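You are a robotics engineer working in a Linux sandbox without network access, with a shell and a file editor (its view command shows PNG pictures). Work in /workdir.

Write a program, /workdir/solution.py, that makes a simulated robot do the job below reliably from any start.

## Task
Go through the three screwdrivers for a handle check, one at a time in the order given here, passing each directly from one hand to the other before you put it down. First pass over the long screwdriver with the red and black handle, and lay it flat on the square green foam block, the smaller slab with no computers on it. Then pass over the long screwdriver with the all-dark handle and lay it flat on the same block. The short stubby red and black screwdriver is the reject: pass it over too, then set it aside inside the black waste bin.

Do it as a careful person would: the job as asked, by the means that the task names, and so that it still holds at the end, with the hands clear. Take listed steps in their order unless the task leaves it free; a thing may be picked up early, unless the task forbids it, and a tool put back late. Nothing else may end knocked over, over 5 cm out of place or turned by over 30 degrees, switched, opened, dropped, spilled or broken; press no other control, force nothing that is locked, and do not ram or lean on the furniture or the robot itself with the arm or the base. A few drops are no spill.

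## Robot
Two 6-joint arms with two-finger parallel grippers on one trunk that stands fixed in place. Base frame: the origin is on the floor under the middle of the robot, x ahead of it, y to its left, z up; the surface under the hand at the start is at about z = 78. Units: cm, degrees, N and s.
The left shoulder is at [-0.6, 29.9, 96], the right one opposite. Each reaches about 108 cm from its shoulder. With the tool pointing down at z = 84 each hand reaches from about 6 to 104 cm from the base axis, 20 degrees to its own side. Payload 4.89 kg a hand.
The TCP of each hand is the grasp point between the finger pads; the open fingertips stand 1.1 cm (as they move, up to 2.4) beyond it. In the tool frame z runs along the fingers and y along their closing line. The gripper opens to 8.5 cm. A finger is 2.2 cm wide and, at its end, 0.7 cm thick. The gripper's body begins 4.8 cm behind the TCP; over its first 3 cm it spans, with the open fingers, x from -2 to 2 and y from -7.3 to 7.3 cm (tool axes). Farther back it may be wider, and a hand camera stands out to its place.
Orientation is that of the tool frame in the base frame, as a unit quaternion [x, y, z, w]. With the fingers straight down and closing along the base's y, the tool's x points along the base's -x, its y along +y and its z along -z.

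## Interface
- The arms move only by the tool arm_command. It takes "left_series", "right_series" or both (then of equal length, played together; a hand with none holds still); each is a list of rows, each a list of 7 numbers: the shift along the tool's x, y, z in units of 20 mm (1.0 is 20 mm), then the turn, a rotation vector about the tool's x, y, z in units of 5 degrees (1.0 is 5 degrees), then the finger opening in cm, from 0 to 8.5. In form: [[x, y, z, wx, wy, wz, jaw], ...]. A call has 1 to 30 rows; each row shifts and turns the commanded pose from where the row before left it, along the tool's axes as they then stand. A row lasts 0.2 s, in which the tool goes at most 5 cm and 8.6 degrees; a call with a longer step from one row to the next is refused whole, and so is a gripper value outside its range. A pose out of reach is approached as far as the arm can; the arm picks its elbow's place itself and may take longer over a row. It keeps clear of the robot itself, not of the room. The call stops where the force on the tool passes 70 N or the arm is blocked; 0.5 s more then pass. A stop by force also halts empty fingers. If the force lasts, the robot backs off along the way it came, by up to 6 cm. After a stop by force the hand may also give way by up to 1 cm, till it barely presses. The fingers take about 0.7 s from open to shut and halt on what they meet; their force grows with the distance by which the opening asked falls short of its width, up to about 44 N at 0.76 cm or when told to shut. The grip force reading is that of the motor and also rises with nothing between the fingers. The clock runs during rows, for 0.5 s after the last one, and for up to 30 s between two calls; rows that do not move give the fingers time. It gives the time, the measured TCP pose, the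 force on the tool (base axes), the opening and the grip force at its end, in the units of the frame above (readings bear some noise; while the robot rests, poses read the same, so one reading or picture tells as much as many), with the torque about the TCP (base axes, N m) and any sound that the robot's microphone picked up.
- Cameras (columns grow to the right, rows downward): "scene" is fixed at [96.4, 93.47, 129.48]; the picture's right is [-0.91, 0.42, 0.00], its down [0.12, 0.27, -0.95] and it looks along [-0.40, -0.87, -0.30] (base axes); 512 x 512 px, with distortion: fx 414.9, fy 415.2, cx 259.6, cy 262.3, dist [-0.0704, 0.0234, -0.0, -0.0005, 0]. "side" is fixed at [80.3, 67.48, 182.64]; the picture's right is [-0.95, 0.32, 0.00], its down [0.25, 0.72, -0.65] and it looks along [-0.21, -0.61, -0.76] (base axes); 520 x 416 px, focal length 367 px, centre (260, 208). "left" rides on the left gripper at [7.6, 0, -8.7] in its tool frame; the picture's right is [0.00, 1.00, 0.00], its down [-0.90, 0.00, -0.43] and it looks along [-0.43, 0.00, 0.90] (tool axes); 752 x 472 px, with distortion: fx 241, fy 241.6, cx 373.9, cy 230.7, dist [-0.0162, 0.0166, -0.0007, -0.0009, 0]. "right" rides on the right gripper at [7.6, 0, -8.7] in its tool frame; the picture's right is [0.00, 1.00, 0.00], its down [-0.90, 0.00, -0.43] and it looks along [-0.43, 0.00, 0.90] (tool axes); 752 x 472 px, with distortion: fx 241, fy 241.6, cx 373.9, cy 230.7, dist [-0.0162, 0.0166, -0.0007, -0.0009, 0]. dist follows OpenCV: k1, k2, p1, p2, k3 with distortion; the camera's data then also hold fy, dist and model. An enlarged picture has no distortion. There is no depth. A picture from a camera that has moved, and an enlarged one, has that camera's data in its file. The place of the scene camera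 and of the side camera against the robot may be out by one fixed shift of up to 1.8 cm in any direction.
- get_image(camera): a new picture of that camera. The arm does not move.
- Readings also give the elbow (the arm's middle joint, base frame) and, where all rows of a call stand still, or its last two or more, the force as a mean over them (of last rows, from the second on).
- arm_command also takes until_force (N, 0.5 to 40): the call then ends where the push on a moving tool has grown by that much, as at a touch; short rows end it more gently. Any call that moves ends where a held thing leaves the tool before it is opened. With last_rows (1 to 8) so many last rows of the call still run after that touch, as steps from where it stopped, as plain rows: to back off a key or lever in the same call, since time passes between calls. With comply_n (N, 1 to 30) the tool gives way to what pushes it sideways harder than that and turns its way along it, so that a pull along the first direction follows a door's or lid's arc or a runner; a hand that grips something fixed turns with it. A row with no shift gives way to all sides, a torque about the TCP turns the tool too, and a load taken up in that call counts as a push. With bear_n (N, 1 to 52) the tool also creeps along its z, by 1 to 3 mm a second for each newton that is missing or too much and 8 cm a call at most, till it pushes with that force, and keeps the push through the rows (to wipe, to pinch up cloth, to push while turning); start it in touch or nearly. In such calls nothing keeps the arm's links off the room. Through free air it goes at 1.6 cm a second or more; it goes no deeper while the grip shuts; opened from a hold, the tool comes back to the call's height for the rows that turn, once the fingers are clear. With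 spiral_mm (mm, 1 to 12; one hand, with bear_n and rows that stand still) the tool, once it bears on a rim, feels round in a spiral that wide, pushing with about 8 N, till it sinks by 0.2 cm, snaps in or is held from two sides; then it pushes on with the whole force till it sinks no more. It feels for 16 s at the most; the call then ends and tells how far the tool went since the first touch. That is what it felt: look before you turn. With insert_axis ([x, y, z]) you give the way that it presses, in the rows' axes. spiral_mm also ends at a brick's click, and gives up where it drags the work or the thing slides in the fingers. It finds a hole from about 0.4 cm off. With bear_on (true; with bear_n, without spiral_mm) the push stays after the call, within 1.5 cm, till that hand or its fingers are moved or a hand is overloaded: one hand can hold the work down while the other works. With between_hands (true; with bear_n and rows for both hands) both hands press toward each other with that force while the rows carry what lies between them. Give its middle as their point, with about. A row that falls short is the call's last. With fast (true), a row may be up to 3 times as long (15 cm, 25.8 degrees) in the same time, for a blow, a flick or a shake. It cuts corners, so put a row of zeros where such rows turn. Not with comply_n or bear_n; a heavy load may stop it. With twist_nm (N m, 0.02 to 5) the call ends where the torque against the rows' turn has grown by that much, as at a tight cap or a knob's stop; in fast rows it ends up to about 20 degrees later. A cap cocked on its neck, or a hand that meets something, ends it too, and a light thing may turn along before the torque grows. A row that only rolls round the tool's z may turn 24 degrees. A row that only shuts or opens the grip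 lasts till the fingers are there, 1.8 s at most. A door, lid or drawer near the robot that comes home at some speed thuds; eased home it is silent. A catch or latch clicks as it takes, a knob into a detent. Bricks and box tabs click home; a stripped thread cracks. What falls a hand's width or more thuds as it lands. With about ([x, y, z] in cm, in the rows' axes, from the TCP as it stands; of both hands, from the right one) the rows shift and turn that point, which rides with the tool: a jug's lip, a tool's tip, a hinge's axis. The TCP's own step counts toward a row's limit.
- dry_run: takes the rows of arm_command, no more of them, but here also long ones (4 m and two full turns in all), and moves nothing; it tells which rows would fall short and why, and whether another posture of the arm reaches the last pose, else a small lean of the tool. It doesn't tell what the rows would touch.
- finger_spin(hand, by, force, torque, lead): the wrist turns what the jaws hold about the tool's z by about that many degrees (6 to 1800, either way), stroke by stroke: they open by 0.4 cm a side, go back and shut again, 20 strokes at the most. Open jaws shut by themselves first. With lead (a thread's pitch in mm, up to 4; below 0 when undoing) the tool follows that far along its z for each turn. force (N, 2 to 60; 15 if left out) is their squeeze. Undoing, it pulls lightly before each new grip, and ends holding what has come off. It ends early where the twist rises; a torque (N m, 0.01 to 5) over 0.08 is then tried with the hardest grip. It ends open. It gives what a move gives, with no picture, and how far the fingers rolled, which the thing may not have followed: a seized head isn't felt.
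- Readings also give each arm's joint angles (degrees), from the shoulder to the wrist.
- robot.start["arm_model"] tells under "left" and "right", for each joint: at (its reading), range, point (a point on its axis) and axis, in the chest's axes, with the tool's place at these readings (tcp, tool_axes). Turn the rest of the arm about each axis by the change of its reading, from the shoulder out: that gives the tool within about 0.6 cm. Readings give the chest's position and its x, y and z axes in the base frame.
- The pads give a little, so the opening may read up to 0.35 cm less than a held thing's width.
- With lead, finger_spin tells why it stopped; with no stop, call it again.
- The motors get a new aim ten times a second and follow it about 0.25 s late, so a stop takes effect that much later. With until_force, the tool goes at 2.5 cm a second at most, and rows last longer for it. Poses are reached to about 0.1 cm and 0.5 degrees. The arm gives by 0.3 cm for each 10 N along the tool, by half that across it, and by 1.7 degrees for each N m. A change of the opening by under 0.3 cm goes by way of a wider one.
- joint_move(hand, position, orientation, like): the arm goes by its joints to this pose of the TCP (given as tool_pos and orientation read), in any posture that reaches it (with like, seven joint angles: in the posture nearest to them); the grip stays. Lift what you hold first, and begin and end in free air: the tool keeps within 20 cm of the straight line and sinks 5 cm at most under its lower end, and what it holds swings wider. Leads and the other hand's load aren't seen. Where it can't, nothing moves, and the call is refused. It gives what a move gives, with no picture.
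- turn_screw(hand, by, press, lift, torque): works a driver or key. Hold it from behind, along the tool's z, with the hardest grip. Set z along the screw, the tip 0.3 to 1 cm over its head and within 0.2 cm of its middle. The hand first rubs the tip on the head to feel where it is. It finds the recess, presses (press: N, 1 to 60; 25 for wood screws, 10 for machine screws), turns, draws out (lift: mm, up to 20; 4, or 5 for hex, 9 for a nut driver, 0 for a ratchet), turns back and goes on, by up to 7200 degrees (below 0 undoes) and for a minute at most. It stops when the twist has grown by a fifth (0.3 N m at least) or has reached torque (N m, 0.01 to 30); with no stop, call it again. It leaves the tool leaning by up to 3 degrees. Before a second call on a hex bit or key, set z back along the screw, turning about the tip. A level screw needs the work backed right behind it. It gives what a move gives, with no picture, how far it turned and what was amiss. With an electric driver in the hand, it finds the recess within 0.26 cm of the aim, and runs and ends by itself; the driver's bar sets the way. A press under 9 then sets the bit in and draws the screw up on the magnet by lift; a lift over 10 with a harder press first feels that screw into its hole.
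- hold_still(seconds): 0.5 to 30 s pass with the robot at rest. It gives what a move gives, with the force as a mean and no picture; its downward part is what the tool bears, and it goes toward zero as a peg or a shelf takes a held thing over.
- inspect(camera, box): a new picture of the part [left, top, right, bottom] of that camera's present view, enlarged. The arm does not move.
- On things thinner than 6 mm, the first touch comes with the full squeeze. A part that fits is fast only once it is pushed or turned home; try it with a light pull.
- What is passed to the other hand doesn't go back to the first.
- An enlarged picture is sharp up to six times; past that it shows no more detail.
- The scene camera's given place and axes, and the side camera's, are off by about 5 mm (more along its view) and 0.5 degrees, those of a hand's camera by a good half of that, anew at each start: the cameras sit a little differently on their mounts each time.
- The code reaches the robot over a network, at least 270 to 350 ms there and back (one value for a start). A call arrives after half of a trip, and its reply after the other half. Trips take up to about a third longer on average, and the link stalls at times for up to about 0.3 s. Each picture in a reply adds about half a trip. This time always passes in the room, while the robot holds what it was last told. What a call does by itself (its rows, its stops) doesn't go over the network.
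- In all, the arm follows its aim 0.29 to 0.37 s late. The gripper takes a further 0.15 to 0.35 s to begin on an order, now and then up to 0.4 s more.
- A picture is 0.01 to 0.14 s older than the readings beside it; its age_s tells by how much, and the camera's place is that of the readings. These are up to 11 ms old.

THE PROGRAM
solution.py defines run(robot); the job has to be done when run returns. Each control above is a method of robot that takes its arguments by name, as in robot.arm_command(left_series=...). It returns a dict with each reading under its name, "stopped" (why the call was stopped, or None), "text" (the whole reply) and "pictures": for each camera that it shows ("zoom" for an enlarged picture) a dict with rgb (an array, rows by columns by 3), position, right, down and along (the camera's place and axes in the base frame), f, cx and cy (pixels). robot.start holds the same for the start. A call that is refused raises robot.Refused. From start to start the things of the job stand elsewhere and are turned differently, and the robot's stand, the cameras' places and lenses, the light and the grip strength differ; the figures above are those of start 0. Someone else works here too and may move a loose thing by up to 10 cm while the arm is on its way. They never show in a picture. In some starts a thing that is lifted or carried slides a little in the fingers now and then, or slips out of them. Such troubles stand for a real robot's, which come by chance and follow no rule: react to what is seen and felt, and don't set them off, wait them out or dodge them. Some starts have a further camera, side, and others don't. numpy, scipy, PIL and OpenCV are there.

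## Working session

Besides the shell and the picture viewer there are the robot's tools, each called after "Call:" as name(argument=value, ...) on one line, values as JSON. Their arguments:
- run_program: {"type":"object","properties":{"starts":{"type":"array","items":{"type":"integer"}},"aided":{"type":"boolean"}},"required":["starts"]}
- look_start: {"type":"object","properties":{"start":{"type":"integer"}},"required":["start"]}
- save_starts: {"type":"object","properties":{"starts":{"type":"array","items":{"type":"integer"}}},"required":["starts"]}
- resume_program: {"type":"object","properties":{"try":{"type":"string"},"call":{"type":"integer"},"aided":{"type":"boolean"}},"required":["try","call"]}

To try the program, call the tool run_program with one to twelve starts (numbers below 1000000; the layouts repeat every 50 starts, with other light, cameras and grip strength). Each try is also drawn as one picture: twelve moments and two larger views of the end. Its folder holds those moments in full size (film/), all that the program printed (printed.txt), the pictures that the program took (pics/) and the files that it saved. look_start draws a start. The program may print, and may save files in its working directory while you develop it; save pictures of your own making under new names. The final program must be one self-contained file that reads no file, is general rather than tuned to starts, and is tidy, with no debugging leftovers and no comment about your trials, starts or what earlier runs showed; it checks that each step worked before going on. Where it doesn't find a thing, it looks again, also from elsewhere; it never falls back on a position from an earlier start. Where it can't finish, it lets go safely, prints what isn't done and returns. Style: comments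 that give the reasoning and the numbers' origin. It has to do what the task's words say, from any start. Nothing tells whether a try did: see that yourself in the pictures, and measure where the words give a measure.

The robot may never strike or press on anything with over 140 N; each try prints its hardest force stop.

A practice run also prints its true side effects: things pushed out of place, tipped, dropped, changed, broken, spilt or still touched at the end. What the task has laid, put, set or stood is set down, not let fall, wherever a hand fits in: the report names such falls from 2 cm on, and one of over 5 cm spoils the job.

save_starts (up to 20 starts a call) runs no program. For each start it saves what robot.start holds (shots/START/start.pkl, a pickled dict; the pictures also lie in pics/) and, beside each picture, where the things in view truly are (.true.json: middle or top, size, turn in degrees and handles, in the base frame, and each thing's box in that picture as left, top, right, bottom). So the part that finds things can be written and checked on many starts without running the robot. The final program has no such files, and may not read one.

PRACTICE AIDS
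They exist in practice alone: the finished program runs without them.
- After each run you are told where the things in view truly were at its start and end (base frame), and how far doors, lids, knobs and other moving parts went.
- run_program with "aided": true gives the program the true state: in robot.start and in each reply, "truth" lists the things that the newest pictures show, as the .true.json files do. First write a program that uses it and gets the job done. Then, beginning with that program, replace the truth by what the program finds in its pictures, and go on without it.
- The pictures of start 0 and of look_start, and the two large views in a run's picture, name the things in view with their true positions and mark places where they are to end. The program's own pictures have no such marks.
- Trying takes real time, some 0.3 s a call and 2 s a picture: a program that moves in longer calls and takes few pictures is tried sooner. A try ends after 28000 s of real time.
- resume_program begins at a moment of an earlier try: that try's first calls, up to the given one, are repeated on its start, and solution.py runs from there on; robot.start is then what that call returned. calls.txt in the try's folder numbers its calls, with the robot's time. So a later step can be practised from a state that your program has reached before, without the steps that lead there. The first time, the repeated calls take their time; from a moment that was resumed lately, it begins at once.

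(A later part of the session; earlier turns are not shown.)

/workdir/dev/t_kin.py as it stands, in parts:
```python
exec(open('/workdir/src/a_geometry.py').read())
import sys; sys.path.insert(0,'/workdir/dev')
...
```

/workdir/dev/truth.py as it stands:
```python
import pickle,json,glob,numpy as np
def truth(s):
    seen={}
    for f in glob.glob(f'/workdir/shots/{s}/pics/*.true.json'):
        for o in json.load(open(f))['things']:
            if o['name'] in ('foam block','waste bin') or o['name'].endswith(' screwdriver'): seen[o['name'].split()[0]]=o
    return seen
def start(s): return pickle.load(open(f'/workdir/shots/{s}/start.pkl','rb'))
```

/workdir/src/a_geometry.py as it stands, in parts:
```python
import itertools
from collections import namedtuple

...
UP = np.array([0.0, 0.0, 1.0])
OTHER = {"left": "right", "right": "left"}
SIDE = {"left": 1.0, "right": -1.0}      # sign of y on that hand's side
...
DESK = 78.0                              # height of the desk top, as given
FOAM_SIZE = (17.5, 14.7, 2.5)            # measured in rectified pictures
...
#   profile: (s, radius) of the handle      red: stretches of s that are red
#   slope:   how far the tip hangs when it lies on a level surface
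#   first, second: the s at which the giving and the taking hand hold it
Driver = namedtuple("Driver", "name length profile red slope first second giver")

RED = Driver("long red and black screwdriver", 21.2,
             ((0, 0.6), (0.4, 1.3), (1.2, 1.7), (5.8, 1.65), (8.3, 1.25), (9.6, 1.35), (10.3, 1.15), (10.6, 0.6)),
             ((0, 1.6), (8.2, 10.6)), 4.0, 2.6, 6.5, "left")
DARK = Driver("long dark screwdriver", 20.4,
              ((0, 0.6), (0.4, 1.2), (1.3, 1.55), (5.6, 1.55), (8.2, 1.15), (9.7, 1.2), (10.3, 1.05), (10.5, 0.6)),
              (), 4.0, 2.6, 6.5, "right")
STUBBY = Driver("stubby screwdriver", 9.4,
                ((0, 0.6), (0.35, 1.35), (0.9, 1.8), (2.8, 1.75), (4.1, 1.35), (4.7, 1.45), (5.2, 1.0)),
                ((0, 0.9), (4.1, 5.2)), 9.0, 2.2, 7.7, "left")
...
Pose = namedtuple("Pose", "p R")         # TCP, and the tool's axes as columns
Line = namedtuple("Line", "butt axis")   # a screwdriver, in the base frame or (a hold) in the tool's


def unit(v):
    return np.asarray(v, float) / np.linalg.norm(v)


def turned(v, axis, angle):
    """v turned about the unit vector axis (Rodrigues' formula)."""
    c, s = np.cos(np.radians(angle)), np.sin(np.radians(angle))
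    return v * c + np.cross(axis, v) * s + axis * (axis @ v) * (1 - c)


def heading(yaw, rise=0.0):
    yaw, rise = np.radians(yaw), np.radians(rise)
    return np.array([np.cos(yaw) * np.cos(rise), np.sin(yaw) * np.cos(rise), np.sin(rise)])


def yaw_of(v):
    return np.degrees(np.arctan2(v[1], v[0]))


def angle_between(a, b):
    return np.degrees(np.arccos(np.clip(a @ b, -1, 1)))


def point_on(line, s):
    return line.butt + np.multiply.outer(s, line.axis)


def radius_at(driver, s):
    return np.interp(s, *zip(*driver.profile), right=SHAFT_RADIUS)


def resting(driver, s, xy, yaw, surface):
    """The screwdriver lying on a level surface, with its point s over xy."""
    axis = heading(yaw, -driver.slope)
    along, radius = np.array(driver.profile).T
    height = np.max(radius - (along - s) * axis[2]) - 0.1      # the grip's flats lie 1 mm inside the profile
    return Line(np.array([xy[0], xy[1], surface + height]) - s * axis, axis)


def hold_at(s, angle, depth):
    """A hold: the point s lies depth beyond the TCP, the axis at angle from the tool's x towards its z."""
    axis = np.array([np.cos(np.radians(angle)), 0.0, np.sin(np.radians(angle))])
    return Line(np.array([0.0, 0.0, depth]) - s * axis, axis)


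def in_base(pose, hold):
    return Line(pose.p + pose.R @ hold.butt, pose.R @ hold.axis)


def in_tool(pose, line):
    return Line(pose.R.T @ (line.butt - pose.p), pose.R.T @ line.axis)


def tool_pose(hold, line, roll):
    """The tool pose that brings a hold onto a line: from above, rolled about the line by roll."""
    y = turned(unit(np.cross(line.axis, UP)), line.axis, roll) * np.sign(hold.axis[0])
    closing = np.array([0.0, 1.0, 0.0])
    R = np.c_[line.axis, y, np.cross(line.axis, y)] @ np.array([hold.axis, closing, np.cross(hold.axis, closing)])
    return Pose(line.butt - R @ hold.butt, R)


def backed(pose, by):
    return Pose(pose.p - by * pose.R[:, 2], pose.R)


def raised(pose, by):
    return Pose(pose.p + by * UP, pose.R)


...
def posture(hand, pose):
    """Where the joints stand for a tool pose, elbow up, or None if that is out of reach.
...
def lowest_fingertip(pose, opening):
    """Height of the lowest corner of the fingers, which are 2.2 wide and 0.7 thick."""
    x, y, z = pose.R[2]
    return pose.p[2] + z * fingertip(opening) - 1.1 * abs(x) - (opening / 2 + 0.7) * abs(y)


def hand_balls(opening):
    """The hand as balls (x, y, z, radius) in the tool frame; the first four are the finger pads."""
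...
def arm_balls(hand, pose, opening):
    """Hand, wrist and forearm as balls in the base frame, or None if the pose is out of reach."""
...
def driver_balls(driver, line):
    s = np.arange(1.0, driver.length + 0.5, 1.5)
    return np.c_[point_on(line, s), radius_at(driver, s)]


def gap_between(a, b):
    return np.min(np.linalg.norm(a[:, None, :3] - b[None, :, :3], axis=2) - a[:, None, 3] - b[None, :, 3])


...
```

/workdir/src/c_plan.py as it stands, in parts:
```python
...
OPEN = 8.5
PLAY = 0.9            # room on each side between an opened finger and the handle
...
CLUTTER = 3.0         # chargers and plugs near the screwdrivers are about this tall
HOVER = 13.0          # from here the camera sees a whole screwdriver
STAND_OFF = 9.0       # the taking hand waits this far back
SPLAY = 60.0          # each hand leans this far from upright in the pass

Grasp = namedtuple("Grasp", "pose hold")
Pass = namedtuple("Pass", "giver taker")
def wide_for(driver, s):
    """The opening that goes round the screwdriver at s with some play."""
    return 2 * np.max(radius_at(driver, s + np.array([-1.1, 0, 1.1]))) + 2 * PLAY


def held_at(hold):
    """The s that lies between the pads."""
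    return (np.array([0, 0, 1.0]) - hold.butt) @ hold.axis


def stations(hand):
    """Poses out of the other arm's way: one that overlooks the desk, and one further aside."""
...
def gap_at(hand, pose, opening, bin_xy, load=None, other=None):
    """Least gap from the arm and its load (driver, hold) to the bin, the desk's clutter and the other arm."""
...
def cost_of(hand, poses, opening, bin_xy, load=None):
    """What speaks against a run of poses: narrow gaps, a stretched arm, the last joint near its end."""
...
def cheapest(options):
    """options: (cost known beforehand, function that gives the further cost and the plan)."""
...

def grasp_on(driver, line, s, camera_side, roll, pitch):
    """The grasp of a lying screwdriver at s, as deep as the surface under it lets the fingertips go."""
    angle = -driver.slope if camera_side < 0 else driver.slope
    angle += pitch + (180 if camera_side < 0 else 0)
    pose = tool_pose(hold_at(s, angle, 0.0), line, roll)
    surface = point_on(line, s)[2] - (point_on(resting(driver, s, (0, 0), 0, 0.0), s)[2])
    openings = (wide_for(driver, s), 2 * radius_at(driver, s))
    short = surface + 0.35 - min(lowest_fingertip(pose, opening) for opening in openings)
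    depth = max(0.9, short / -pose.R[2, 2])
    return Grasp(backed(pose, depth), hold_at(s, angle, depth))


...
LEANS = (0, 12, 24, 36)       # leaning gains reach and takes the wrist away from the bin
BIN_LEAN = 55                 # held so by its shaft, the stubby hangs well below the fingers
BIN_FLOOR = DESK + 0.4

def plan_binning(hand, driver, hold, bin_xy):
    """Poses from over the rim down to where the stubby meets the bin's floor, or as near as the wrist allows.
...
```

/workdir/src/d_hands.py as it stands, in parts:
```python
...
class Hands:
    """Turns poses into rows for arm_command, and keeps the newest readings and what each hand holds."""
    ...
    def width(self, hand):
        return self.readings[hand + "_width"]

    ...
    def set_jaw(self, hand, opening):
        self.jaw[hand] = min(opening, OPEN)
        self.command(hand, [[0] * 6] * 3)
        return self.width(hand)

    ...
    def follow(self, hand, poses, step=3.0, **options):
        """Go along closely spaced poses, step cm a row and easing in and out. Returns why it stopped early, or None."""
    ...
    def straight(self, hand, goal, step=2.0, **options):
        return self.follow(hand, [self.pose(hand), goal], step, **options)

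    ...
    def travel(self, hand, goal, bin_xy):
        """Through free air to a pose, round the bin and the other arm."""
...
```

```bash
cd /workdir; cp src/c_plan.py src/old_c_plan.txt; python3 - <<'EOF'
import re
a=open('src/a_geometry.py').read()
a=a.replace('''#   slope:   how far the tip hangs when it lies on a level surface
#   first, second: the s at which the giving and the taking hand hold it
Driver = namedtuple("Driver", "name length profile red slope first second giver")
''','''#   slope:   how far the tip hangs when it lies on a level surface
#   rear, front: the s at which the two hands hold it in the pass
Driver = namedtuple("Driver", "name length profile red slope rear front giver")
''')
a=a.replace('4.0, 2.6, 6.5, "left"','4.0, 2.2, 6.6, "left"').replace('4.0, 2.6, 6.5, "right"','4.0, 2.2, 6.6, "right"')
a=a.replace('''def hold_at(s, angle, depth):
    """A hold: the point s lies depth beyond the TCP, the axis at angle from the tool's x towards its z."""
    axis = np.array([np.cos(np.radians(angle)), 0.0, np.sin(np.radians(angle))])
    return Line(np.array([0.0, 0.0, depth]) - s * axis, axis)
''','''def hold_of(grip, depth):
    """The screwdriver in the tool frame, with the point grip.s lying depth beyond the TCP."""
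    axis = np.array([grip.camera * np.cos(np.radians(grip.lean)), 0.0, -np.sin(np.radians(grip.lean))])
    return Line(np.array([0.0, 0.0, depth]) - grip.s * axis, axis)
''')
a=a.replace('''Line = namedtuple("Line", "butt axis")   # a screwdriver, in the base frame or (a hold) in the tool's
''','''Line = namedtuple("Line", "butt axis")   # a screwdriver, in the base frame or (a hold) in the tool's
Foam = namedtuple("Foam", "xy yaw")      # the block's middle, and the heading of its longer side
# How a hand takes a screwdriver: at s, leaning towards the tip by lean (below 0:
# towards the butt), with its camera on the tip's side (1) or the butt's (-1).
Grip = namedtuple("Grip", "s lean camera")
''')
a=a.replace("import itertools\n","import functools\nimport itertools\n")
open('src/a_geometry.py','w').write(a)

c=open('src/c_plan.py').read()
i=c.index('def grasp_on('); j=c.index('BIN_FLOOR = ')
new='''def grasp_on(driver, line, grip, roll, spare):
    """The grasp of a lying screwdriver, as deep as leaves the fingertips spare above what it lies on."""
    pose = tool_pose(hold_of(grip, 0.0), line, roll)
    surface = point_on(line, grip.s)[2] - point_on(resting(driver, grip.s, (0, 0), 0, 0.0), grip.s)[2]
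    openings = (wide_for(driver, grip.s), 2 * radius_at(driver, grip.s))
    short = surface + spare - min(lowest_fingertip(pose, opening) for opening in openings)
    depth = max(0.9, short / -pose.R[2, 2])
    return Grasp(backed(pose, depth), hold_of(grip, depth))


def plan_pick(hand, driver, line, grip, bin_xy):
    """Cost and grasp for one grip: square from above, or rolled about the axis if only that makes room."""
    def work_out(roll):
        grasp = grasp_on(driver, line, grip, roll, 0.25)
        poses = [grasp.pose, backed(grasp.pose, 4.0), raised(backed(grasp.pose, 4.0), HOVER - 4.0)]
        return cost_of(hand, poses, wide_for(driver, grip.s), bin_xy), grasp

    return cheapest([((roll / 3) ** 2, functools.partial(work_out, roll))
                     for roll in (0, -4, 4, -8, 8, -12, 12, -17, 17)])


def grips_at(driver, s, leans):
    """Grips at s with their costs; the leans are from upright, for a screwdriver that lies on the level."""
    return {Grip(s, lean - driver.slope, camera): (lean / 25) ** 2 for lean in leans for camera in (1, -1)}


def pass_poses(giver, first, second, twist, point, turn):
    """Both hands' poses round a point: they form an upright V, each leaning to its own side.

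    twist is the angle between them about the screwdriver; turn swings the V about the vertical.
    """
    line = Line(-held_at(second) * heading(0), heading(0))
    poses = [tool_pose(first, line, 0.0), tool_pose(second, line, twist)]
    z_giver, z_taker = (pose.R[:, 2] for pose in poses)
    down, apart, aside = unit(z_giver + z_taker), unit(z_taker - z_giver), heading(90 * SIDE[giver] + turn)
    R = np.c_[-UP, aside, np.cross(-UP, aside)] @ np.array([down, apart, np.cross(down, apart)])
    return Pass(*(Pose(point + R @ pose.p, R @ pose.R) for pose in poses))


@functools.lru_cache(maxsize=None)
def hands_fit(first, second, twist):
    """Whether two grips leave room between the hands; the plugs and cameras come closest."""
    hands = []
    for pose in pass_poses("left", hold_of(first, 1.3), hold_of(second, 1.3), twist, np.zeros(3), 0):
        hands.append(hand_balls(5.0)[4:])
        hands[-1][:, :3] = pose.p + hands[-1][:, :3] @ pose.R.T
    return gap_between(*hands) > 2.0


def plan_pass(giver, driver, first, second, near_x, bin_xy):
    """Where to pass: low over the middle of the desk, so that a slip would be a short fall onto it."""
    taker = OTHER[giver]

    def work_out(ahead, y, height, turn, twist):
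        poses = pass_poses(giver, first, second, twist, np.array([near_x + ahead, y, DESK + height]), turn)
        load = driver_balls(driver, in_base(poses.giver, first))
        if np.min(load[:, 2] - load[:, 3]) < DESK + CLUTTER + 2.5:
            return np.inf, None
        cost = (cost_of(giver, [poses.giver, backed(poses.giver, STAND_OFF)], OPEN, bin_xy, (driver, first))
                + cost_of(taker, [poses.taker, backed(poses.taker, STAND_OFF)], OPEN, bin_xy))
        if np.isfinite(cost) and gap_between(arm_balls(giver, poses.giver, 3.5)[-30:],
                                             arm_balls(taker, poses.taker, 5.5)[-30:]) < 2.0:
            cost = np.inf
        return cost, poses

    twists = (TWIST, -TWIST) if driver is STUBBY else (0,)
    return cheapest([((ahead / 8) ** 2 + ((y - 6) / 10) ** 2 + (height - 9) / 5 + (turn / 30) ** 2,
                      functools.partial(work_out, ahead, y, height, turn, twist))
                     for ahead in (0, -5, 5) for y in (6, -2, 14, 22) for height in (9, 12, 16, 22, 32)
                     for turn in (0, -15, 15, -30, 30, -45, 45) for twist in twists])[1]


def foam_lines(driver, foam):
    """Places on the block as (cost, line): 3.4 to either side of its middle, best along its long side.

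    The screwdrivers are longer than the block; they are shifted 1 cm towards
    the tip so that the handle, which bears the weight, is well on it.
    """
    for turn, across in itertools.product(range(0, 360, 15), (-3.4, 3.4)):
        axis = heading(foam.yaw + turn)
        xy = foam.xy + (axis + across * np.cross(UP, axis))[:2]
        askew = min(turn % 90, -turn % 90)
        cost = 1.5 * np.sin(np.radians(turn)) ** 2 + askew / 10
        yield cost, resting(driver, driver.length / 2, xy, foam.yaw + turn, DESK + FOAM_SIZE[2])


def laying_cost(hand, driver, hold, line, bin_xy):
    pose = tool_pose(hold, line, 0.0)
    poses = [pose, raised(pose, 6.0), backed(pose, 5.0)]
    return cost_of(hand, poses, wide_for(driver, held_at(hold)), bin_xy, (driver, hold)), pose


def laid_hold(driver, grip):
    """The hold for a grip with which the fingertips just reach the block as the handle does."""
    return grasp_on(driver, resting(driver, grip.s, (0, 0), 0, 0.0), grip, 0.0, 0.0).hold


def plan_laying(hand, driver, hold, foam, bin_xy, neighbour):
    """Cost and tool pose of the best place on the block.

    neighbour: balls of the screwdriver that lies there already. If there is
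    none, the other hand must be able to reach the place that is left.
    """
    def place_left(line):
        across = unit(np.cross(UP, line.axis))[:2]
        middle = point_on(line, driver.length / 2)[:2]
        xy = middle - 2 * across * ((middle - foam.xy) @ across)
        follower = laid_hold(DARK, Grip(DARK.front, 26.0, 1))
        return min(20.0, *(laying_cost(OTHER[DARK.giver], DARK, follower, resting(
            DARK, DARK.length / 2, xy - (turn > 0) * 2 * line.axis[:2], yaw_of(line.axis) + turn,
            DESK + FOAM_SIZE[2]), bin_xy)[0] for turn in (0, 180)))

    def work_out(line):
        cost, pose = laying_cost(hand, driver, hold, line, bin_xy)
        if neighbour is None and np.isfinite(cost):
            cost += place_left(line)
        return cost, pose

    options = []
    for cost, line in foam_lines(driver, foam):
        if neighbour is not None:
            # The opened fingers need PLAY and their own 0.7 beside the handle.
            room = gap_between(driver_balls(driver, line), neighbour)
            if room < PLAY + 0.7 + 0.3:
                continue
            cost += 2 * max(0, 2.8 - room)
        options.append((cost, functools.partial(work_out, line)))
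    return cheapest(options)


def plan_long(giver, driver, line, foam, bin_xy, neighbour):
    """The giver's grasp and the taker's grip for a long screwdriver.

    Its handle has flats, and it is to lie on the same one as before. So both
    hands come from above it, one behind the other and leaning apart, and it is
    never rolled. The giver takes the rear if it can: that leaves the taker
    the rest of the handle, should it slide.
    """
    taker = OTHER[giver]
    rear = grips_at(driver, driver.rear, [-lean for lean in LEANS])
    front = grips_at(driver, driver.front, LEANS)
    pick = functools.lru_cache(None)(lambda grip: plan_pick(giver, driver, line, grip, bin_xy))
    lay = functools.lru_cache(None)(lambda grip: plan_laying(taker, driver, laid_hold(driver, grip), foam, bin_xy,
                                                             neighbour)[0])

    def work_out(first, second):
        cost, grasp = pick(first)
        return (cost + lay(second) if grasp else np.inf), (grasp, second)

    options = []
    for a, b in itertools.product(rear, front):
        if hands_fit(a, b, 0):
            options += [(rear[a] + front[b], functools.partial(work_out, a, b)),
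                        (rear[a] + front[b] + 3, functools.partial(work_out, b, a))]
    return cheapest(options)[1]


def plan_any_pick(hand, driver, line, s, bin_xy):
    """A grasp at s when no other hand needs room beside it."""
    grips = grips_at(driver, s, (0, -10, 10, -20, 20, -30, 30))
    return cheapest([(4 * cost + (grip.camera < 0), functools.partial(plan_pick, hand, driver, line, grip, bin_xy))
                     for grip, cost in grips.items()])[1]


'''
c=c[:i]+new+c[j:]
c=c.replace('''SPLAY = 60.0          # each hand leans this far from upright in the pass
''','''LEANS = (12, 20, 28, 36, 44)
TWIST = 110.0         # the stubby is too short for two hands in line: they meet at this angle round it
BY_THE_SHAFT = Grip(STUBBY.front, 55.0, -1)     # held so, the stubby hangs well below the fingers
''')
open('src/c_plan.py','w').write(c)
EOF
cat > dev/t_plan.py <<'EOF'
exec(open('/workdir/src/a_geometry.py').read())
exec(open('/workdir/src/c_plan.py').read())
import sys,time; sys.path.insert(0,'/workdir/dev')
from truth import *
np.set_printoptions(precision=1,suppress=True)
def desc(h,P,o,b,load=None):
    j=posture(h,P); return 'tilt%2.0f g%.1f sl%.0f sp%4.0f'%(angle_between(P.R[:,2],-UP),min(9.9,gap_at(h,P,o,b,load)),j.slack,j.spin)
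for s in map(int,sys.argv[1:]):
    T=truth(s); b=np.array(T['waste']['centre'][:2]); foam=Foam(np.array(T['foam']['centre'][:2]),T['foam']['yaw']+90-11)
    nb=None; near=np.mean([T[k]['centre'][0] for k in ('flat','cross','stubby')])
    for drv,k in ((RED,'flat'),(DARK,'cross'),(STUBBY,'stubby')):
        t=time.time()
        line=resting(drv,drv.length/2,T[k]['centre'][:2],T[k]['yaw'],DESK); g=drv.giver; r=OTHER[g]
        out=f'{s:2d} {k:6s} '
        if drv is STUBBY:
            G=plan_any_pick(g,drv,line,drv.rear,b); hold=hold_of(BY_THE_SHAFT,0.9)
            if G is None: print(out,'NO PICK'); continue
        else:
            pl=plan_long(g,drv,line,foam,b,nb)
            if pl is None: print(out,'NO PLAN'); continue
            G,grip=pl; hold=laid_hold(drv,grip)
        out+='pick s%.1f c%+d r%2.0f '%(held_at(G.hold),np.sign(G.hold.axis[0]),abs(np.degrees(np.arcsin(G.pose.R[2,1]))))+desc(g,G.pose,5,b)
        if drv is not STUBBY:
            c,L=plan_laying(r,drv,hold,foam,b,nb)
            ln=in_base(L,hold); nb=driver_balls(drv,ln)
            out+=' | lay c%+d '%grip.camera+desc(r,L,5,b)+' turn%3.0f'%((yaw_of(ln.axis)-foam.yaw)%180)
        H=plan_pass(g,drv,G.hold,hold,near,b)
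        if H is None: print(out,'NO PASS'); continue
        out+=' | pass %s yaw%4.0f sp %4.0f %4.0f'%(H.giver.p.round(0),yaw_of(H.giver.R@G.hold.axis),posture(g,H.giver).spin,posture(r,H.taker).spin)
        print(out,'%.1fs'%(time.time()-t))
EOF
(python3 dev/t_plan.py $(seq 0 19) > /tmp/p1.txt &  python3 dev/t_plan.py $(seq 20 39) > /tmp/p2.txt; wait); cat /tmp/p1.txt /tmp/p2.txt | grep -v stubby; cat /tmp/p1.txt /tmp/p2.txt | grep stubby | head -12;  grep -c NO /tmp/p?.txt
```

```text
 0 flat   pick s2.1 c-1 r 0 tilt28 g4.4 sl51 sp -81 | lay c+1 tilt28 g6.6 sl6 sp 125 turn  0 | pass [57. 11. 88.] yaw -90 sp  -82  -64 0.4s
 0 cross  pick s6.9 c+1 r 0 tilt28 g4.4 sl51 sp  -7 | lay c-1 tilt28 g6.6 sl7 sp 125 turn  0 | pass [57.  1. 88.] yaw -90 sp  -69  -77 0.3s
 1 flat   pick s2.1 c-1 r 0 tilt28 g4.4 sl29 sp-110 | lay c+1 tilt28 g3.9 sl8 sp  18 turn  0 | pass [64. 11. 88.] yaw -90 sp  -83  -67 0.1s
 1 cross  pick s1.9 c+1 r 0 tilt44 g3.4 sl33 sp  53 | lay c+1 tilt28 g6.7 sl5 sp  23 turn  0 | pass [64.  1. 89.] yaw  90 sp  107  -81 0.5s
 2 flat   pick s2.1 c+1 r 0 tilt36 g4.8 sl18 sp  -1 | lay c+1 tilt36 g4.9 sl18 sp   3 turn  0 | pass [55. 11. 88.] yaw -90 sp   94  -65 0.4s
 2 cross  pick s2.0 c-1 r 0 tilt28 g4.4 sl49 sp -89 | lay c+1 tilt28 g6.7 sl20 sp  46 turn  0 | pass [55.  1. 88.] yaw  90 sp  -68  -76 0.1s
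 3 flat   pick s2.1 c-1 r 0 tilt28 g4.4 sl48 sp -99 | lay c+1 tilt28 g6.6 sl8 sp 121 turn  0 | pass [49. 11. 88.] yaw -90 sp  -81  -61 0.1s
 3 cross  pick s2.0 c-1 r 0 tilt28 g4.4 sl51 sp-115 | lay c+1 tilt28 g6.7 sl14 sp -73 turn  0 | pass [49.  1. 88.] yaw  90 sp  -66  -75 0.1s
 4 flat   pick s2.1 c-1 r 0 tilt28 g4.4 sl15 sp 150 | lay c+1 tilt28 g6.3 sl9 sp 109 turn  0 | pass [50. 11. 88.] yaw -90 sp  -81  -61 0.1s
 4 cross  pick s2.0 c-1 r 0 tilt28 g4.4 sl57 sp -98 | lay c+1 tilt28 g6.7 sl7 sp -63 turn  0 | pass [50.  1. 88.] yaw  90 sp  -66  -75 0.1s
 5 flat   pick s2.0 c+1 r 0 tilt44 g3.4 sl19 sp   3 | lay c+1 tilt28 g5.9 sl4 sp 137 turn  0 | pass [51. 11. 89.] yaw -90 sp   95  -63 0.7s
 5 cross  pick s2.0 c-1 r 0 tilt28 g4.4 sl44 sp-121 | lay c+1 tilt28 g6.7 sl8 sp -91 turn  0 | pass [51.  1. 88.] yaw  90 sp  -67  -75 0.1s
 6 flat   pick s2.1 c-1 r 0 tilt28 g4.4 sl28 sp 102 | lay c+1 tilt28 g6.6 sl18 sp  32 turn  0 | pass [61. 11. 88.] yaw -90 sp  -83  -66 0.1s
 6 cross  pick s6.9 c+1 r 0 tilt28 g4.4 sl46 sp -53 | lay c-1 tilt28 g6.6 sl29 sp  22 turn  0 | pass [61.  1. 88.] yaw -90 sp  -70  -78 0.3s
 7 flat   pick s2.1 c+1 r 0 tilt36 g4.8 sl19 sp   9 | lay c+1 tilt36 g4.9 sl20 sp  27 turn  0 | pass [51. 11. 88.] yaw -90 sp   95  -63 0.5s
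 7 cross  pick s2.1 c-1 r 0 tilt20 g6.0 sl60 sp -61 | lay c+1 tilt36 g4.9 sl24 sp  22 turn  0 | pass [51.  1. 88.] yaw  90 sp  -67  -75 0.2s
 8 flat   pick s2.1 c-1 r 0 tilt28 g4.4 sl25 sp 103 | lay c+1 tilt28 g4.5 sl5 sp  51 turn  0 | pass [62. 11. 88.] yaw -90 sp  -83  -66 0.1s
 8 cross  pick s2.1 c-1 r 0 tilt20 g6.0 sl54 sp -17 | lay c+1 tilt36 g4.9 sl5 sp  -9 turn  0 | pass [62.  1. 88.] yaw  90 sp  -70  -78 0.1s
 9 flat   pick s2.1 c-1 r 0 tilt28 g4.4 sl32 sp-130 | lay c+1 tilt28 g6.6 sl17 sp  42 turn  0 | pass [56. 11. 88.] yaw -90 sp  -82  -64 0.1s
 9 cross  pick s2.2 c-1 r 0 tilt12 g4.4 sl28 sp 139 | lay c+1 tilt44 g3.0 sl26 sp   8 turn  0 | pass [56.  1. 87.] yaw  90 sp  -69  -77 0.3s
10 flat   pick s2.1 c-1 r 0 tilt28 g4.4 sl27 sp 109 | lay c+1 tilt28 g6.6 sl8 sp  43 turn 90 | pass [60. 11. 88.] yaw -90 sp  -83  -65 0.3s
10 cross  pick s6.9 c+1 r 0 tilt28 g4.4 sl29 sp 108 | lay c-1 tilt28 g6.6 sl17 sp  -1 turn 90 | pass [60.  1. 88.] yaw -90 sp  -70  -78 0.5s
11 flat   pick s6.8 c+1 r 0 tilt28 g4.4 sl46 sp 142 | lay c-1 tilt28 g6.7 sl14 sp  92 turn  0 | pass [46. 11. 88.] yaw  90 sp  -80  -59 0.2s
11 cross  pick s2.0 c-1 r 0 tilt28 g4.4 sl28 sp 119 | lay c+1 tilt28 g6.7 sl11 sp -39 turn  0 | pass [46.  1. 88.] yaw  90 sp  -65  -74 0.1s
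12 flat   pick s2.2 c-1 r 0 tilt20 g6.0 sl53 sp -45 | lay c+1 tilt36 g4.9 sl9 sp  59 turn  0 | pass [61. 11. 88.] yaw -90 sp  -83  -66 0.1s
12 cross  pick s2.0 c-1 r 0 tilt28 g4.4 sl20 sp-147 | lay c+1 tilt28 g6.7 sl12 sp -21 turn  0 | pass [61.  1. 88.] yaw  90 sp  -70  -78 0.1s
13 flat   pick s2.2 c-1 r 0 tilt20 g6.0 sl59 sp  12 | lay c+1 tilt36 g4.9 sl7 sp 136 turn  0 | pass [51. 11. 88.] yaw -90 sp  -81  -62 0.1s
13 cross  pick s2.0 c-1 r 0 tilt28 g4.4 sl53 sp  60 | lay c+1 tilt28 g6.7 sl5 sp -85 turn  0 | pass [51.  1. 88.] yaw  90 sp  -67  -75 0.1s
14 flat   pick s2.1 c-1 r 0 tilt28 g4.4 sl13 sp 128 | lay c+1 tilt28 g5.6 sl13 sp  20 turn 90 | pass [62. 11. 88.] yaw -90 sp  -83  -66 0.4s
14 cross  pick s2.0 c-1 r 0 tilt28 g4.4 sl29 sp 110 | lay c+1 tilt28 g6.7 sl5 sp  23 turn 90 | pass [62.  1. 88.] yaw  90 sp  -70  -78 0.2s
15 flat   pick s2.1 c-1 r 0 tilt28 g4.4 sl38 sp 102 | lay c+1 tilt28 g6.6 sl11 sp 114 turn  0 | pass [49. 11. 88.] yaw -90 sp  -81  -61 0.1s
15 cross  pick s6.8 c+1 r 0 tilt20 g6.0 sl59 sp -50 | lay c-1 tilt36 g4.9 sl21 sp -74 turn  0 | pass [49.  1. 90.] yaw -90 sp  -66  -75 0.3s
16 flat   pick s2.2 c-1 r 0 tilt20 g6.0 sl57 sp  12 | lay c+1 tilt36 g4.9 sl10 sp  96 turn 15 | pass [54. 11. 88.] yaw -90 sp  -82  -63 0.7s
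16 cross  pick s2.1 c-1 r 0 tilt20 g6.0 sl62 sp -46 | lay c+1 tilt36 g4.9 sl6 sp -49 turn 15 | pass [54.  1. 88.] yaw  90 sp  -68  -76 0.1s
17 flat   pick s2.1 c+1 r 0 tilt36 g4.8 sl17 sp  -3 | lay c+1 tilt36 g4.9 sl18 sp  40 turn  0 | pass [55. 11. 88.] yaw -90 sp   94  -65 0.2s
17 cross  pick s6.9 c+1 r 0 tilt28 g4.4 sl46 sp -52 | lay c-1 tilt28 g6.6 sl34 sp  13 turn  0 | pass [55.  1. 88.] yaw -90 sp  -68  -76 0.3s
18 flat   pick s2.1 c-1 r 0 tilt28 g4.4 sl56 sp  28 | lay c+1 tilt28 g6.6 sl7 sp  80 turn  0 | pass [54. 11. 88.] yaw -90 sp  -82  -63 0.1s
18 cross  pick s2.0 c-1 r 0 tilt28 g4.4 sl60 sp   8 | lay c+1 tilt28 g6.7 sl19 sp -31 turn  0 | pass [54.  1. 88.] yaw  90 sp  -68  -76 0.0s
19 flat   pick s2.2 c-1 r 0 tilt20 g6.0 sl23 sp 156 | lay c+1 tilt36 g4.9 sl8 sp  50 turn  0 | pass [54. 11. 88.] yaw -90 sp  -82  -63 0.1s
19 cross  pick s6.9 c+1 r 0 tilt28 g4.4 sl47 sp  31 | lay c-1 tilt28 g6.6 sl44 sp  -0 turn180 | pass [54.  1. 88.] yaw -90 sp  -68  -76 0.2s
20 flat   pick s2.1 c-1 r 0 tilt28 g4.4 sl41 sp-115 | lay c+1 tilt28 g6.6 sl10 sp  36 turn 90 | pass [56. 11. 88.] yaw -90 sp  -82  -64 0.4s
20 cross  pick s2.0 c-1 r 0 tilt28 g4.4 sl37 sp  91 | lay c+1 tilt28 g6.7 sl16 sp  10 turn 90 | pass [56.  1. 88.] yaw  90 sp  -69  -77 0.1s
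21 flat   pick s2.1 c+1 r 0 tilt36 g4.8 sl20 sp   4 | lay c+1 tilt36 g4.9 sl23 sp -39 turn  0 | pass [53. 11. 88.] yaw -90 sp   95  -64 0.3s
21 cross  pick s2.0 c-1 r 0 tilt28 g4.4 sl57 sp -71 | lay c+1 tilt28 g6.7 sl14 sp-102 turn  0 | pass [53.  1. 88.] yaw  90 sp  -68  -76 0.1s
22 flat   pick s2.2 c-1 r 0 tilt20 g6.0 sl25 sp 159 | lay c+1 tilt36 g4.9 sl23 sp  12 turn180 | pass [53. 11. 88.] yaw -90 sp  -82  -63 0.3s
22 cross  pick s6.9 c+1 r 0 tilt28 g4.4 sl45 sp-110 | lay c-1 tilt28 g6.6 sl26 sp  46 turn180 | pass [53.  1. 88.] yaw -90 sp  -67  -76 0.4s
23 flat   pick s2.2 c-1 r 0 tilt12 g6.3 sl59 sp  13 | lay c+1 tilt44 g3.0 sl20 sp  74 turn  0 | pass [50. 11. 87.] yaw -90 sp  -81  -61 0.3s
23 cross  pick s6.9 c+1 r 0 tilt28 g2.7 sl44 sp  90 | lay c-1 tilt28 g6.6 sl37 sp -17 turn  0 | pass [50.  1. 88.] yaw -90 sp  -66  -75 0.7s
24 flat   pick s2.2 c-1 r 0 tilt12 g6.3 sl53 sp -26 | lay c+1 tilt44 g3.0 sl9 sp  34 turn 90 | pass [59. 11. 87.] yaw -90 sp  -82  -65 0.6s
24 cross  pick s6.9 c+1 r 0 tilt28 g4.4 sl38 sp -95 | lay c-1 tilt28 g6.6 sl17 sp   6 turn 90 | pass [59.  1. 88.] yaw -90 sp  -70  -77 0.4s
25 flat   pick s2.2 c-1 r 0 tilt20 g6.0 sl55 sp -61 | lay c+1 tilt36 g4.9 sl8 sp  48 turn 90 | pass [54. 11. 88.] yaw -90 sp  -82  -63 0.3s
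25 cross  pick s2.0 c-1 r 0 tilt28 g4.4 sl26 sp 133 | lay c+1 tilt28 g6.7 sl11 sp  -5 turn 90 | pass [54.  1. 88.] yaw  90 sp  -68  -76 0.1s
26 flat   pick s2.1 c-1 r 0 tilt28 g4.4 sl39 sp -99 | lay c+1 tilt28 g6.6 sl11 sp  94 turn  0 | pass [57. 11. 88.] yaw -90 sp  -82  -65 0.1s
26 cross  pick s6.9 c+1 r 0 tilt28 g4.4 sl46 sp -70 | lay c-1 tilt28 g6.6 sl14 sp -56 turn180 | pass [57.  1. 88.] yaw -90 sp  -69  -77 0.3s
27 flat   pick s2.1 c-1 r 0 tilt28 g4.4 sl20 sp 110 | lay c+1 tilt28 g6.6 sl22 sp -39 turn  0 | pass [60. 11. 88.] yaw -90 sp  -83  -66 0.0s
27 cross  pick s2.0 c-1 r 0 tilt28 g4.4 sl55 sp  29 | lay c+1 tilt28 g6.7 sl6 sp  91 turn  0 | pass [60.  1. 88.] yaw  90 sp  -70  -78 0.0s
28 flat   pick s2.1 c-1 r 0 tilt28 g4.4 sl28 sp 136 | lay c+1 tilt28 g6.6 sl15 sp  17 turn  0 | pass [53. 11. 88.] yaw -90 sp  -82  -63 0.0s
28 cross  pick s2.1 c-1 r 0 tilt20 g3.3 sl32 sp 126 | lay c+1 tilt36 g4.9 sl19 sp  30 turn  0 | pass [53.  1. 88.] yaw  90 sp  -68  -76 0.2s
29 flat   pick s2.1 c+1 r 0 tilt36 g4.8 sl18 sp  11 | lay c+1 tilt36 g4.9 sl14 sp  52 turn 90 | pass [55. 11. 88.] yaw -90 sp   94  -65 0.5s
29 cross  pick s2.0 c-1 r 0 tilt28 g4.4 sl35 sp 103 | lay c+1 tilt28 g6.7 sl13 sp  -6 turn 90 | pass [55.  1. 88.] yaw  90 sp  -68  -77 0.2s
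30 flat   pick s2.1 c-1 r 0 tilt28 g4.4 sl41 sp  90 | lay c+1 tilt28 g6.1 sl29 sp -25 turn  0 | pass [51. 11. 88.] yaw -90 sp  -81  -62 0.1s
30 cross  pick s2.0 c-1 r 0 tilt28 g4.4 sl58 sp  29 | lay c+1 tilt28 g6.7 sl12 sp-113 turn  0 | pass [51.  1. 88.] yaw  90 sp  -66  -75 0.0s
31 flat   pick s2.1 c-1 r 0 tilt28 g4.4 sl58 sp  21 | lay c+1 tilt28 g6.6 sl8 sp  17 turn 90 | pass [53. 11. 88.] yaw -90 sp  -82  -63 0.2s
31 cross  pick s2.1 c-1 r 0 tilt20 g5.4 sl31 sp-153 | lay c+1 tilt36 g4.9 sl11 sp  25 turn 90 | pass [53.  1. 88.] yaw  90 sp  -67  -76 0.2s
32 flat   pick s2.1 c-1 r 0 tilt28 g4.4 sl29 sp 119 | lay c+1 tilt28 g6.6 sl24 sp -43 turn  0 | pass [53. 11. 88.] yaw -90 sp  -82  -63 0.1s
32 cross  pick s6.9 c+1 r 0 tilt28 g4.4 sl51 sp  -5 | lay c-1 tilt28 g6.6 sl26 sp-105 turn  0 | pass [53.  1. 88.] yaw -90 sp  -67  -76 0.1s
33 flat   pick s2.1 c-1 r 0 tilt28 g4.4 sl36 sp-111 | lay c+1 tilt28 g4.6 sl5 sp 147 turn  0 | pass [57. 11. 88.] yaw -90 sp  -82  -64 0.3s
33 cross  pick s1.7 c-1 r 4 tilt44 g0.9 sl32 sp 113 | lay c+1 tilt12 g8.6 sl8 sp -95 turn  0 | pass [57.  1. 93.] yaw  90 sp  -69  -77 0.8s
34 flat   pick s2.1 c-1 r 0 tilt28 g4.4 sl32 sp 111 | lay c+1 tilt28 g6.6 sl14 sp  39 turn  0 | pass [52. 11. 88.] yaw -90 sp  -81  -62 0.1s
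34 cross  pick s2.0 c-1 r 0 tilt28 g4.4 sl45 sp-115 | lay c+1 tilt28 g6.7 sl27 sp  12 turn  0 | pass [52.  1. 88.] yaw  90 sp  -67  -76 0.1s
35 flat   pick s2.1 c-1 r 0 tilt28 g4.4 sl25 sp 103 | lay c+1 tilt28 g6.6 sl17 sp -32 turn  0 | pass [62. 11. 88.] yaw -90 sp  -83  -66 0.1s
35 cross  pick s6.9 c+1 r 0 tilt28 g4.4 sl44 sp -11 | lay c-1 tilt28 g6.6 sl7 sp  89 turn  0 | pass [62.  1. 88.] yaw -90 sp  -71  -78 0.2s
36 flat   pick s2.1 c-1 r 0 tilt28 g4.4 sl30 sp 104 | lay c+1 tilt28 g6.6 sl15 sp  43 turn  0 | pass [55. 11. 88.] yaw -90 sp  -82  -63 0.1s
36 cross  pick s2.0 c-1 r 0 tilt28 g4.4 sl37 sp 104 | lay c+1 tilt28 g6.7 sl25 sp   8 turn  0 | pass [55.  1. 88.] yaw  90 sp  -68  -76 0.1s
37 flat   pick s2.1 c-1 r 0 tilt28 g4.4 sl30 sp 104 | lay c+1 tilt28 g6.6 sl7 sp  57 turn  0 | pass [57. 11. 88.] yaw -90 sp  -82  -64 0.1s
37 cross  pick s2.0 c-1 r 0 tilt28 g4.4 sl39 sp-118 | lay c+1 tilt28 g6.7 sl25 sp  -8 turn  0 | pass [57.  1. 88.] yaw  90 sp  -69  -77 0.1s
38 flat   pick s2.1 c-1 r 0 tilt28 g4.4 sl21 sp-164 | lay c+1 tilt28 g6.6 sl6 sp 109 turn  0 | pass [57. 11. 88.] yaw -90 sp  -82  -65 0.2s
38 cross  pick s2.0 c-1 r 0 tilt28 g4.4 sl49 sp  48 | lay c+1 tilt28 g6.7 sl16 sp -61 turn  0 | pass [57.  1. 88.] yaw  90 sp  -69  -77 0.1s
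39 flat   pick s2.1 c+1 r 0 tilt36 g4.8 sl19 sp -11 | lay c+1 tilt36 g4.9 sl6 sp  47 turn 90 | pass [55. 11. 88.] yaw -90 sp   95  -64 0.5s
39 cross  pick s2.0 c-1 r 0 tilt28 g4.4 sl30 sp 113 | lay c+1 tilt28 g6.7 sl15 sp  -3 turn 90 | pass [55.  1. 88.] yaw  90 sp  -68  -76 0.2s
 0 stubby pick s2.2 c-1 r 0 tilt 0 g6.3 sl17 sp -12 | pass [54. 10. 87.] yaw -47 sp  -57   13 0.1s
 1 stubby pick s2.2 c+1 r 0 tilt 0 g6.3 sl20 sp-128 | pass [61. 10. 87.] yaw -47 sp  123   11 0.0s
 2 stubby pick s2.2 c+1 r 0 tilt 0 g6.3 sl17 sp  23 | pass [52. 10. 87.] yaw -47 sp  122   14 0.0s
 3 stubby pick s2.2 c+1 r 0 tilt 0 g6.3 sl27 sp 113 | pass [46. 10. 87.] yaw -47 sp  122   17 0.1s
 4 stubby pick s2.2 c-1 r 0 tilt 0 g6.3 sl27 sp  -9 | pass [47. 10. 87.] yaw -47 sp  -58   16 0.1s
 5 stubby pick s2.2 c+1 r 0 tilt 0 g6.3 sl22 sp -49 | pass [48. 10. 87.] yaw -47 sp  122   16 0.0s
 6 stubby pick s2.2 c-1 r 0 tilt 0 g6.3 sl15 sp -19 | pass [58. 10. 87.] yaw -47 sp  -57   12 0.1s
 7 stubby pick s2.2 c+1 r 0 tilt 0 g6.3 sl24 sp -69 | pass [48. 10. 87.] yaw -47 sp  122   16 0.1s
 8 stubby pick s2.2 c+1 r 0 tilt 0 g6.3 sl9 sp -58 | pass [58. 10. 87.] yaw -47 sp  123   12 0.0s
 9 stubby pick s2.2 c+1 r 0 tilt 0 g6.3 sl25 sp-154 | pass [53. 10. 87.] yaw -47 sp  122   14 0.0s
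10 stubby pick s2.2 c+1 r 0 tilt 0 g6.3 sl17 sp-100 | pass [57. 10. 87.] yaw -47 sp  123   12 0.0s
11 stubby pick s2.2 c+1 r 0 tilt 0 g6.3 sl25 sp  94 | pass [43. 10. 87.] yaw -47 sp  122   18 0.0s
/tmp/p1.txt:0
/tmp/p2.txt:0
```

```bash
cd /workdir; cat > src/spy.py <<'EOF'


import json, time
KEY={RED.name:'flat',DARK.name:'cross',STUBBY.name:'stubby'}
np.set_printoptions(precision=2,suppress=True)
class Spy:
    def __init__(s,robot): s.r=robot; s.start=robot.start; s.Refused=robot.Refused; s.last=robot.start; s.T={}; s.log=[]; s.note(robot.start); s.tag=''; s.n=0
    def note(s,r):
        for o in r.get('truth') or []:
            k=o['name'].split()[0]
            if o['name'] in ('foam block','waste bin') or o['name'].endswith(' screwdriver'): s.T[k]=o
    def __getattr__(s,n):
        def f(**kw):
            r=getattr(s.r,n)(**kw); s.n+=1
            if r.get('pictures'):
                s.note(r)
                pic=dict(list(r['pictures'].values())[0])
                s.log.append(dict(tag=s.tag,n=s.n,call=n,kw=kw,pic=pic,truth=r.get('truth'),T=dict(s.T),readings={k:v for k,v in s.last.items() if k not in ('pictures','text','truth')}))
            else:
                s.last=r
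                if s.n<4: print('truth in move reply:',len(r.get('truth') or []))
                extra=[l for l in r['text'].split('\n') if not l.startswith(('clock','left_','right_','chest','left joints','right joints','truth','stopped'))]
                if r['stopped'] or extra: print('   !',s.n,r['clock'],(r['stopped'] or '')[:110],extra,r['left_width'],r['right_width'])
            return r
        return f
EOF
cat > src/aided_job.py <<'EOF'
def run(robot):
    import pickle
    spy=Spy(robot)
    try: aided(spy)
    finally: pickle.dump(spy.log,open('log.pkl','wb'))
def aided(robot):
    H=Hands(robot); T=robot.T
    def look(tag,*cams):
        robot.tag=tag
        for c in cams: robot.get_image(camera=c)
    def zoom(tag,hand,P,half):
        pic=robot.log[[i for i,l in enumerate(robot.log) if l['call']=='get_image' and l['kw']['camera']==hand][-1]]['pic']
        d=P-pic['position']; z=d@pic['along']; u=pic['f']*(d@pic['right'])/z+pic['cx']; v=pic['f']*(d@pic['down'])/z+pic['cy']; r=half*pic['f']/z
        robot.tag=tag
        robot.inspect(camera=hand,box=[int(max(0,u-r)),int(max(0,v-r)),int(min(751,u+r)),int(min(471,v+r))])
    binxy=lambda: np.array(T['waste']['centre'][:2])
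    foam=lambda: Foam(np.array(T['foam']['centre'][:2]),T['foam']['yaw']+90-11)
    def lying(d):
        o=T[KEY[d.name]]; return resting(d,d.length/2,o['centre'][:2],o['yaw'],DESK if o['centre'][2]<80.5 else DESK+2.5)
    def true_line(d):
        o=T[KEY[d.name]]; c=np.array(o['centre']); h=np.array(o['handles'][0]); a=unit(c-h)
        side=unit(np.cross(a,UP)); up=np.cross(side,a); a=turned(a,side,-d.slope*np.cos(np.radians(o['tilt'])))
        return Line(h-a*(d.length/2-np.linalg.norm(c-h)),a)
    def rel(tag,hand,d):
        o=T[KEY[d.name]]; P=H.pose(hand); t=in_tool(P,true_line(d)); w=H.load[hand][1]; s=held_at(w)
        print('  ',tag,hand,'t',H.readings['clock'],'grip pt off',point_on(t,s)-point_on(w,s),'axis off',t.axis-w.axis,'tilt',o['tilt'],'w',H.width(hand))
        return t
    def state(tag): print(tag,{k:(o['centre'],o['yaw'],o['tilt']) for k,o in T.items()})
    state('start')
    H.travel('right',stations('right')[0],binxy()); H.travel('left',stations('left')[0],binxy())
    look('survey','left','right'); state('survey')
    for d in (RED,DARK,STUBBY): zoom('zoom '+KEY[d.name],d.giver if d is not STUBBY else 'right',np.array(T[KEY[d.name]]['centre']),15)
    near=np.mean([T[k]['centre'][0] for k in ('flat','cross','stubby')])
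    nb=None
    for d in (RED,DARK,STUBBY):
      k=KEY[d.name]; g=d.giver; r=OTHER[g]
      for attempt in range(4):
       try:
        print('==',k)
        H.travel(r,stations(r)[1],binxy())
        for i in range(3):
            line=lying(d)
            if d is STUBBY: G=plan_any_pick(g,d,line,d.rear,binxy()); grip=BY_THE_SHAFT; hold=hold_of(grip,0.9)
            else: G,grip=plan_long(g,d,line,foam(),binxy(),nb); hold=laid_hold(d,grip)
            close=backed(G.pose,4); hover=raised(close,HOVER-4)
            H.travel(g,hover,binxy())
            look('hover '+k,g)
            if np.linalg.norm(lying(d).butt-line.butt)<0.5: break
            state('moved')
        H.set_jaw(g,wide_for(d,held_at(G.hold)))
        H.straight(g,close); look('close '+k,g)
        if np.linalg.norm(lying(d).butt-line.butt)>0.5: state('moved late'); H.straight(g,hover); continue
        H.straight(g,G.pose,0.5,until_force=8)
        H.set_jaw(g,0); H.load[g]=(d,G.hold)
        H.straight(g,raised(G.pose,8)); look('lifted '+k,g); rel('lifted',g,d)
        P=plan_pass(g,d,G.hold,hold,near,binxy())
        H.travel(g,P.giver,binxy()); H.travel(r,backed(P.taker,STAND_OFF),binxy())
        look('offer '+k,g,r); t=rel('offer',g,d)
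        H.set_jaw(r,wide_for(d,grip.s) if d is not STUBBY else 3.0)
        shift=point_on(in_base(H.pose(g),t),grip.s)-point_on(in_base(P.giver,G.hold),grip.s); print('   shift',shift)
        tp=Pose(P.taker.p+(shift if np.linalg.norm(shift)>0.5 else 0),P.taker.R)
        H.straight(r,backed(tp,3)); H.straight(r,tp,0.5,until_force=6); print('   taker err',H.pose(r).p-tp.p)
        H.set_jaw(r,0); look('both '+k,r,'scene'); rel('both',g,d)
        H.load[r]=(d,hold); rel('both',r,d); H.load[g]=None
        H.set_jaw(g,wide_for(d,held_at(G.hold))+0.6); H.straight(g,backed(P.giver,STAND_OFF)); H.set_jaw(g,OPEN)
        look('taken '+k,g,r); rel('taken',r,d)
        H.travel(g,stations(g)[0],binxy())
        if d is STUBBY:
            PP=plan_binning(r,d,hold,binxy()); H.travel(r,PP[0],binxy()); b0=binxy()
            look('overbin '+k,g,r); rel('overbin',r,d)
            if np.linalg.norm(b0-binxy())>0.3: state('bin moved'); PP=plan_binning(r,d,hold,binxy()); H.travel(r,PP[0],binxy())
            H.follow(r,PP[:-1],1.5); st=H.straight(r,raised(PP[-1],-1.0),0.2,until_force=4)
            look('inbin '+k,r); rel('inbin',r,d); print('   z',H.pose(r).p-PP[-1].p,T[k])
            H.load[r]=None; H.set_jaw(r,3.0)
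            H.follow(r,[H.pose(r)]+PP[-2::-1],1.5); H.set_jaw(r,OPEN); look('done '+k,r); print(T[k])
        else:
            for i in range(3):
                f0=foam(); L=plan_laying(r,d,hold,f0,binxy(),nb)[1]
                H.travel(r,raised(L,6),binxy()); look('overfoam '+k,g,r); rel('overfoam',r,d)
                if np.linalg.norm(f0.xy-foam().xy)<0.3: break
                state('foam moved')
            H.straight(r,raised(L,1.2),1.0); H.straight(r,raised(L,-1.0),0.15,until_force=5)
            look('down '+k,r); rel('down',r,d); print('   z',H.pose(r).p-L.p,T[k])
            H.load[r]=None; H.set_jaw(r,wide_for(d,grip.s)-0.4); H.straight(r,backed(H.pose(r),5)); H.set_jaw(r,OPEN)
            look('done '+k,r); print(T[k]); nb=driver_balls(d,lying(d))
        H.travel(r,stations(r)[0],binxy()); look('after '+k,g,r); state('after')
        break
       except Slipped as e:
        print('SLIP',e,H.readings['clock'],H.pose(g).p,H.pose(r).p)
        for h in (g,r): H.set_jaw(h,OPEN); H.load[h]=None
        look('slipped '+k,g,r); state('slipped')
        for h in (g,r): H.travel(h,stations(h)[0],binxy())
        look('survey','left','right'); state('survey')
EOF
cat src/a_geometry.py src/c_plan.py src/d_hands.py src/spy.py src/aided_job.py > solution.py; python3 -m py_compile solution.py
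```

```text
(no output)
```

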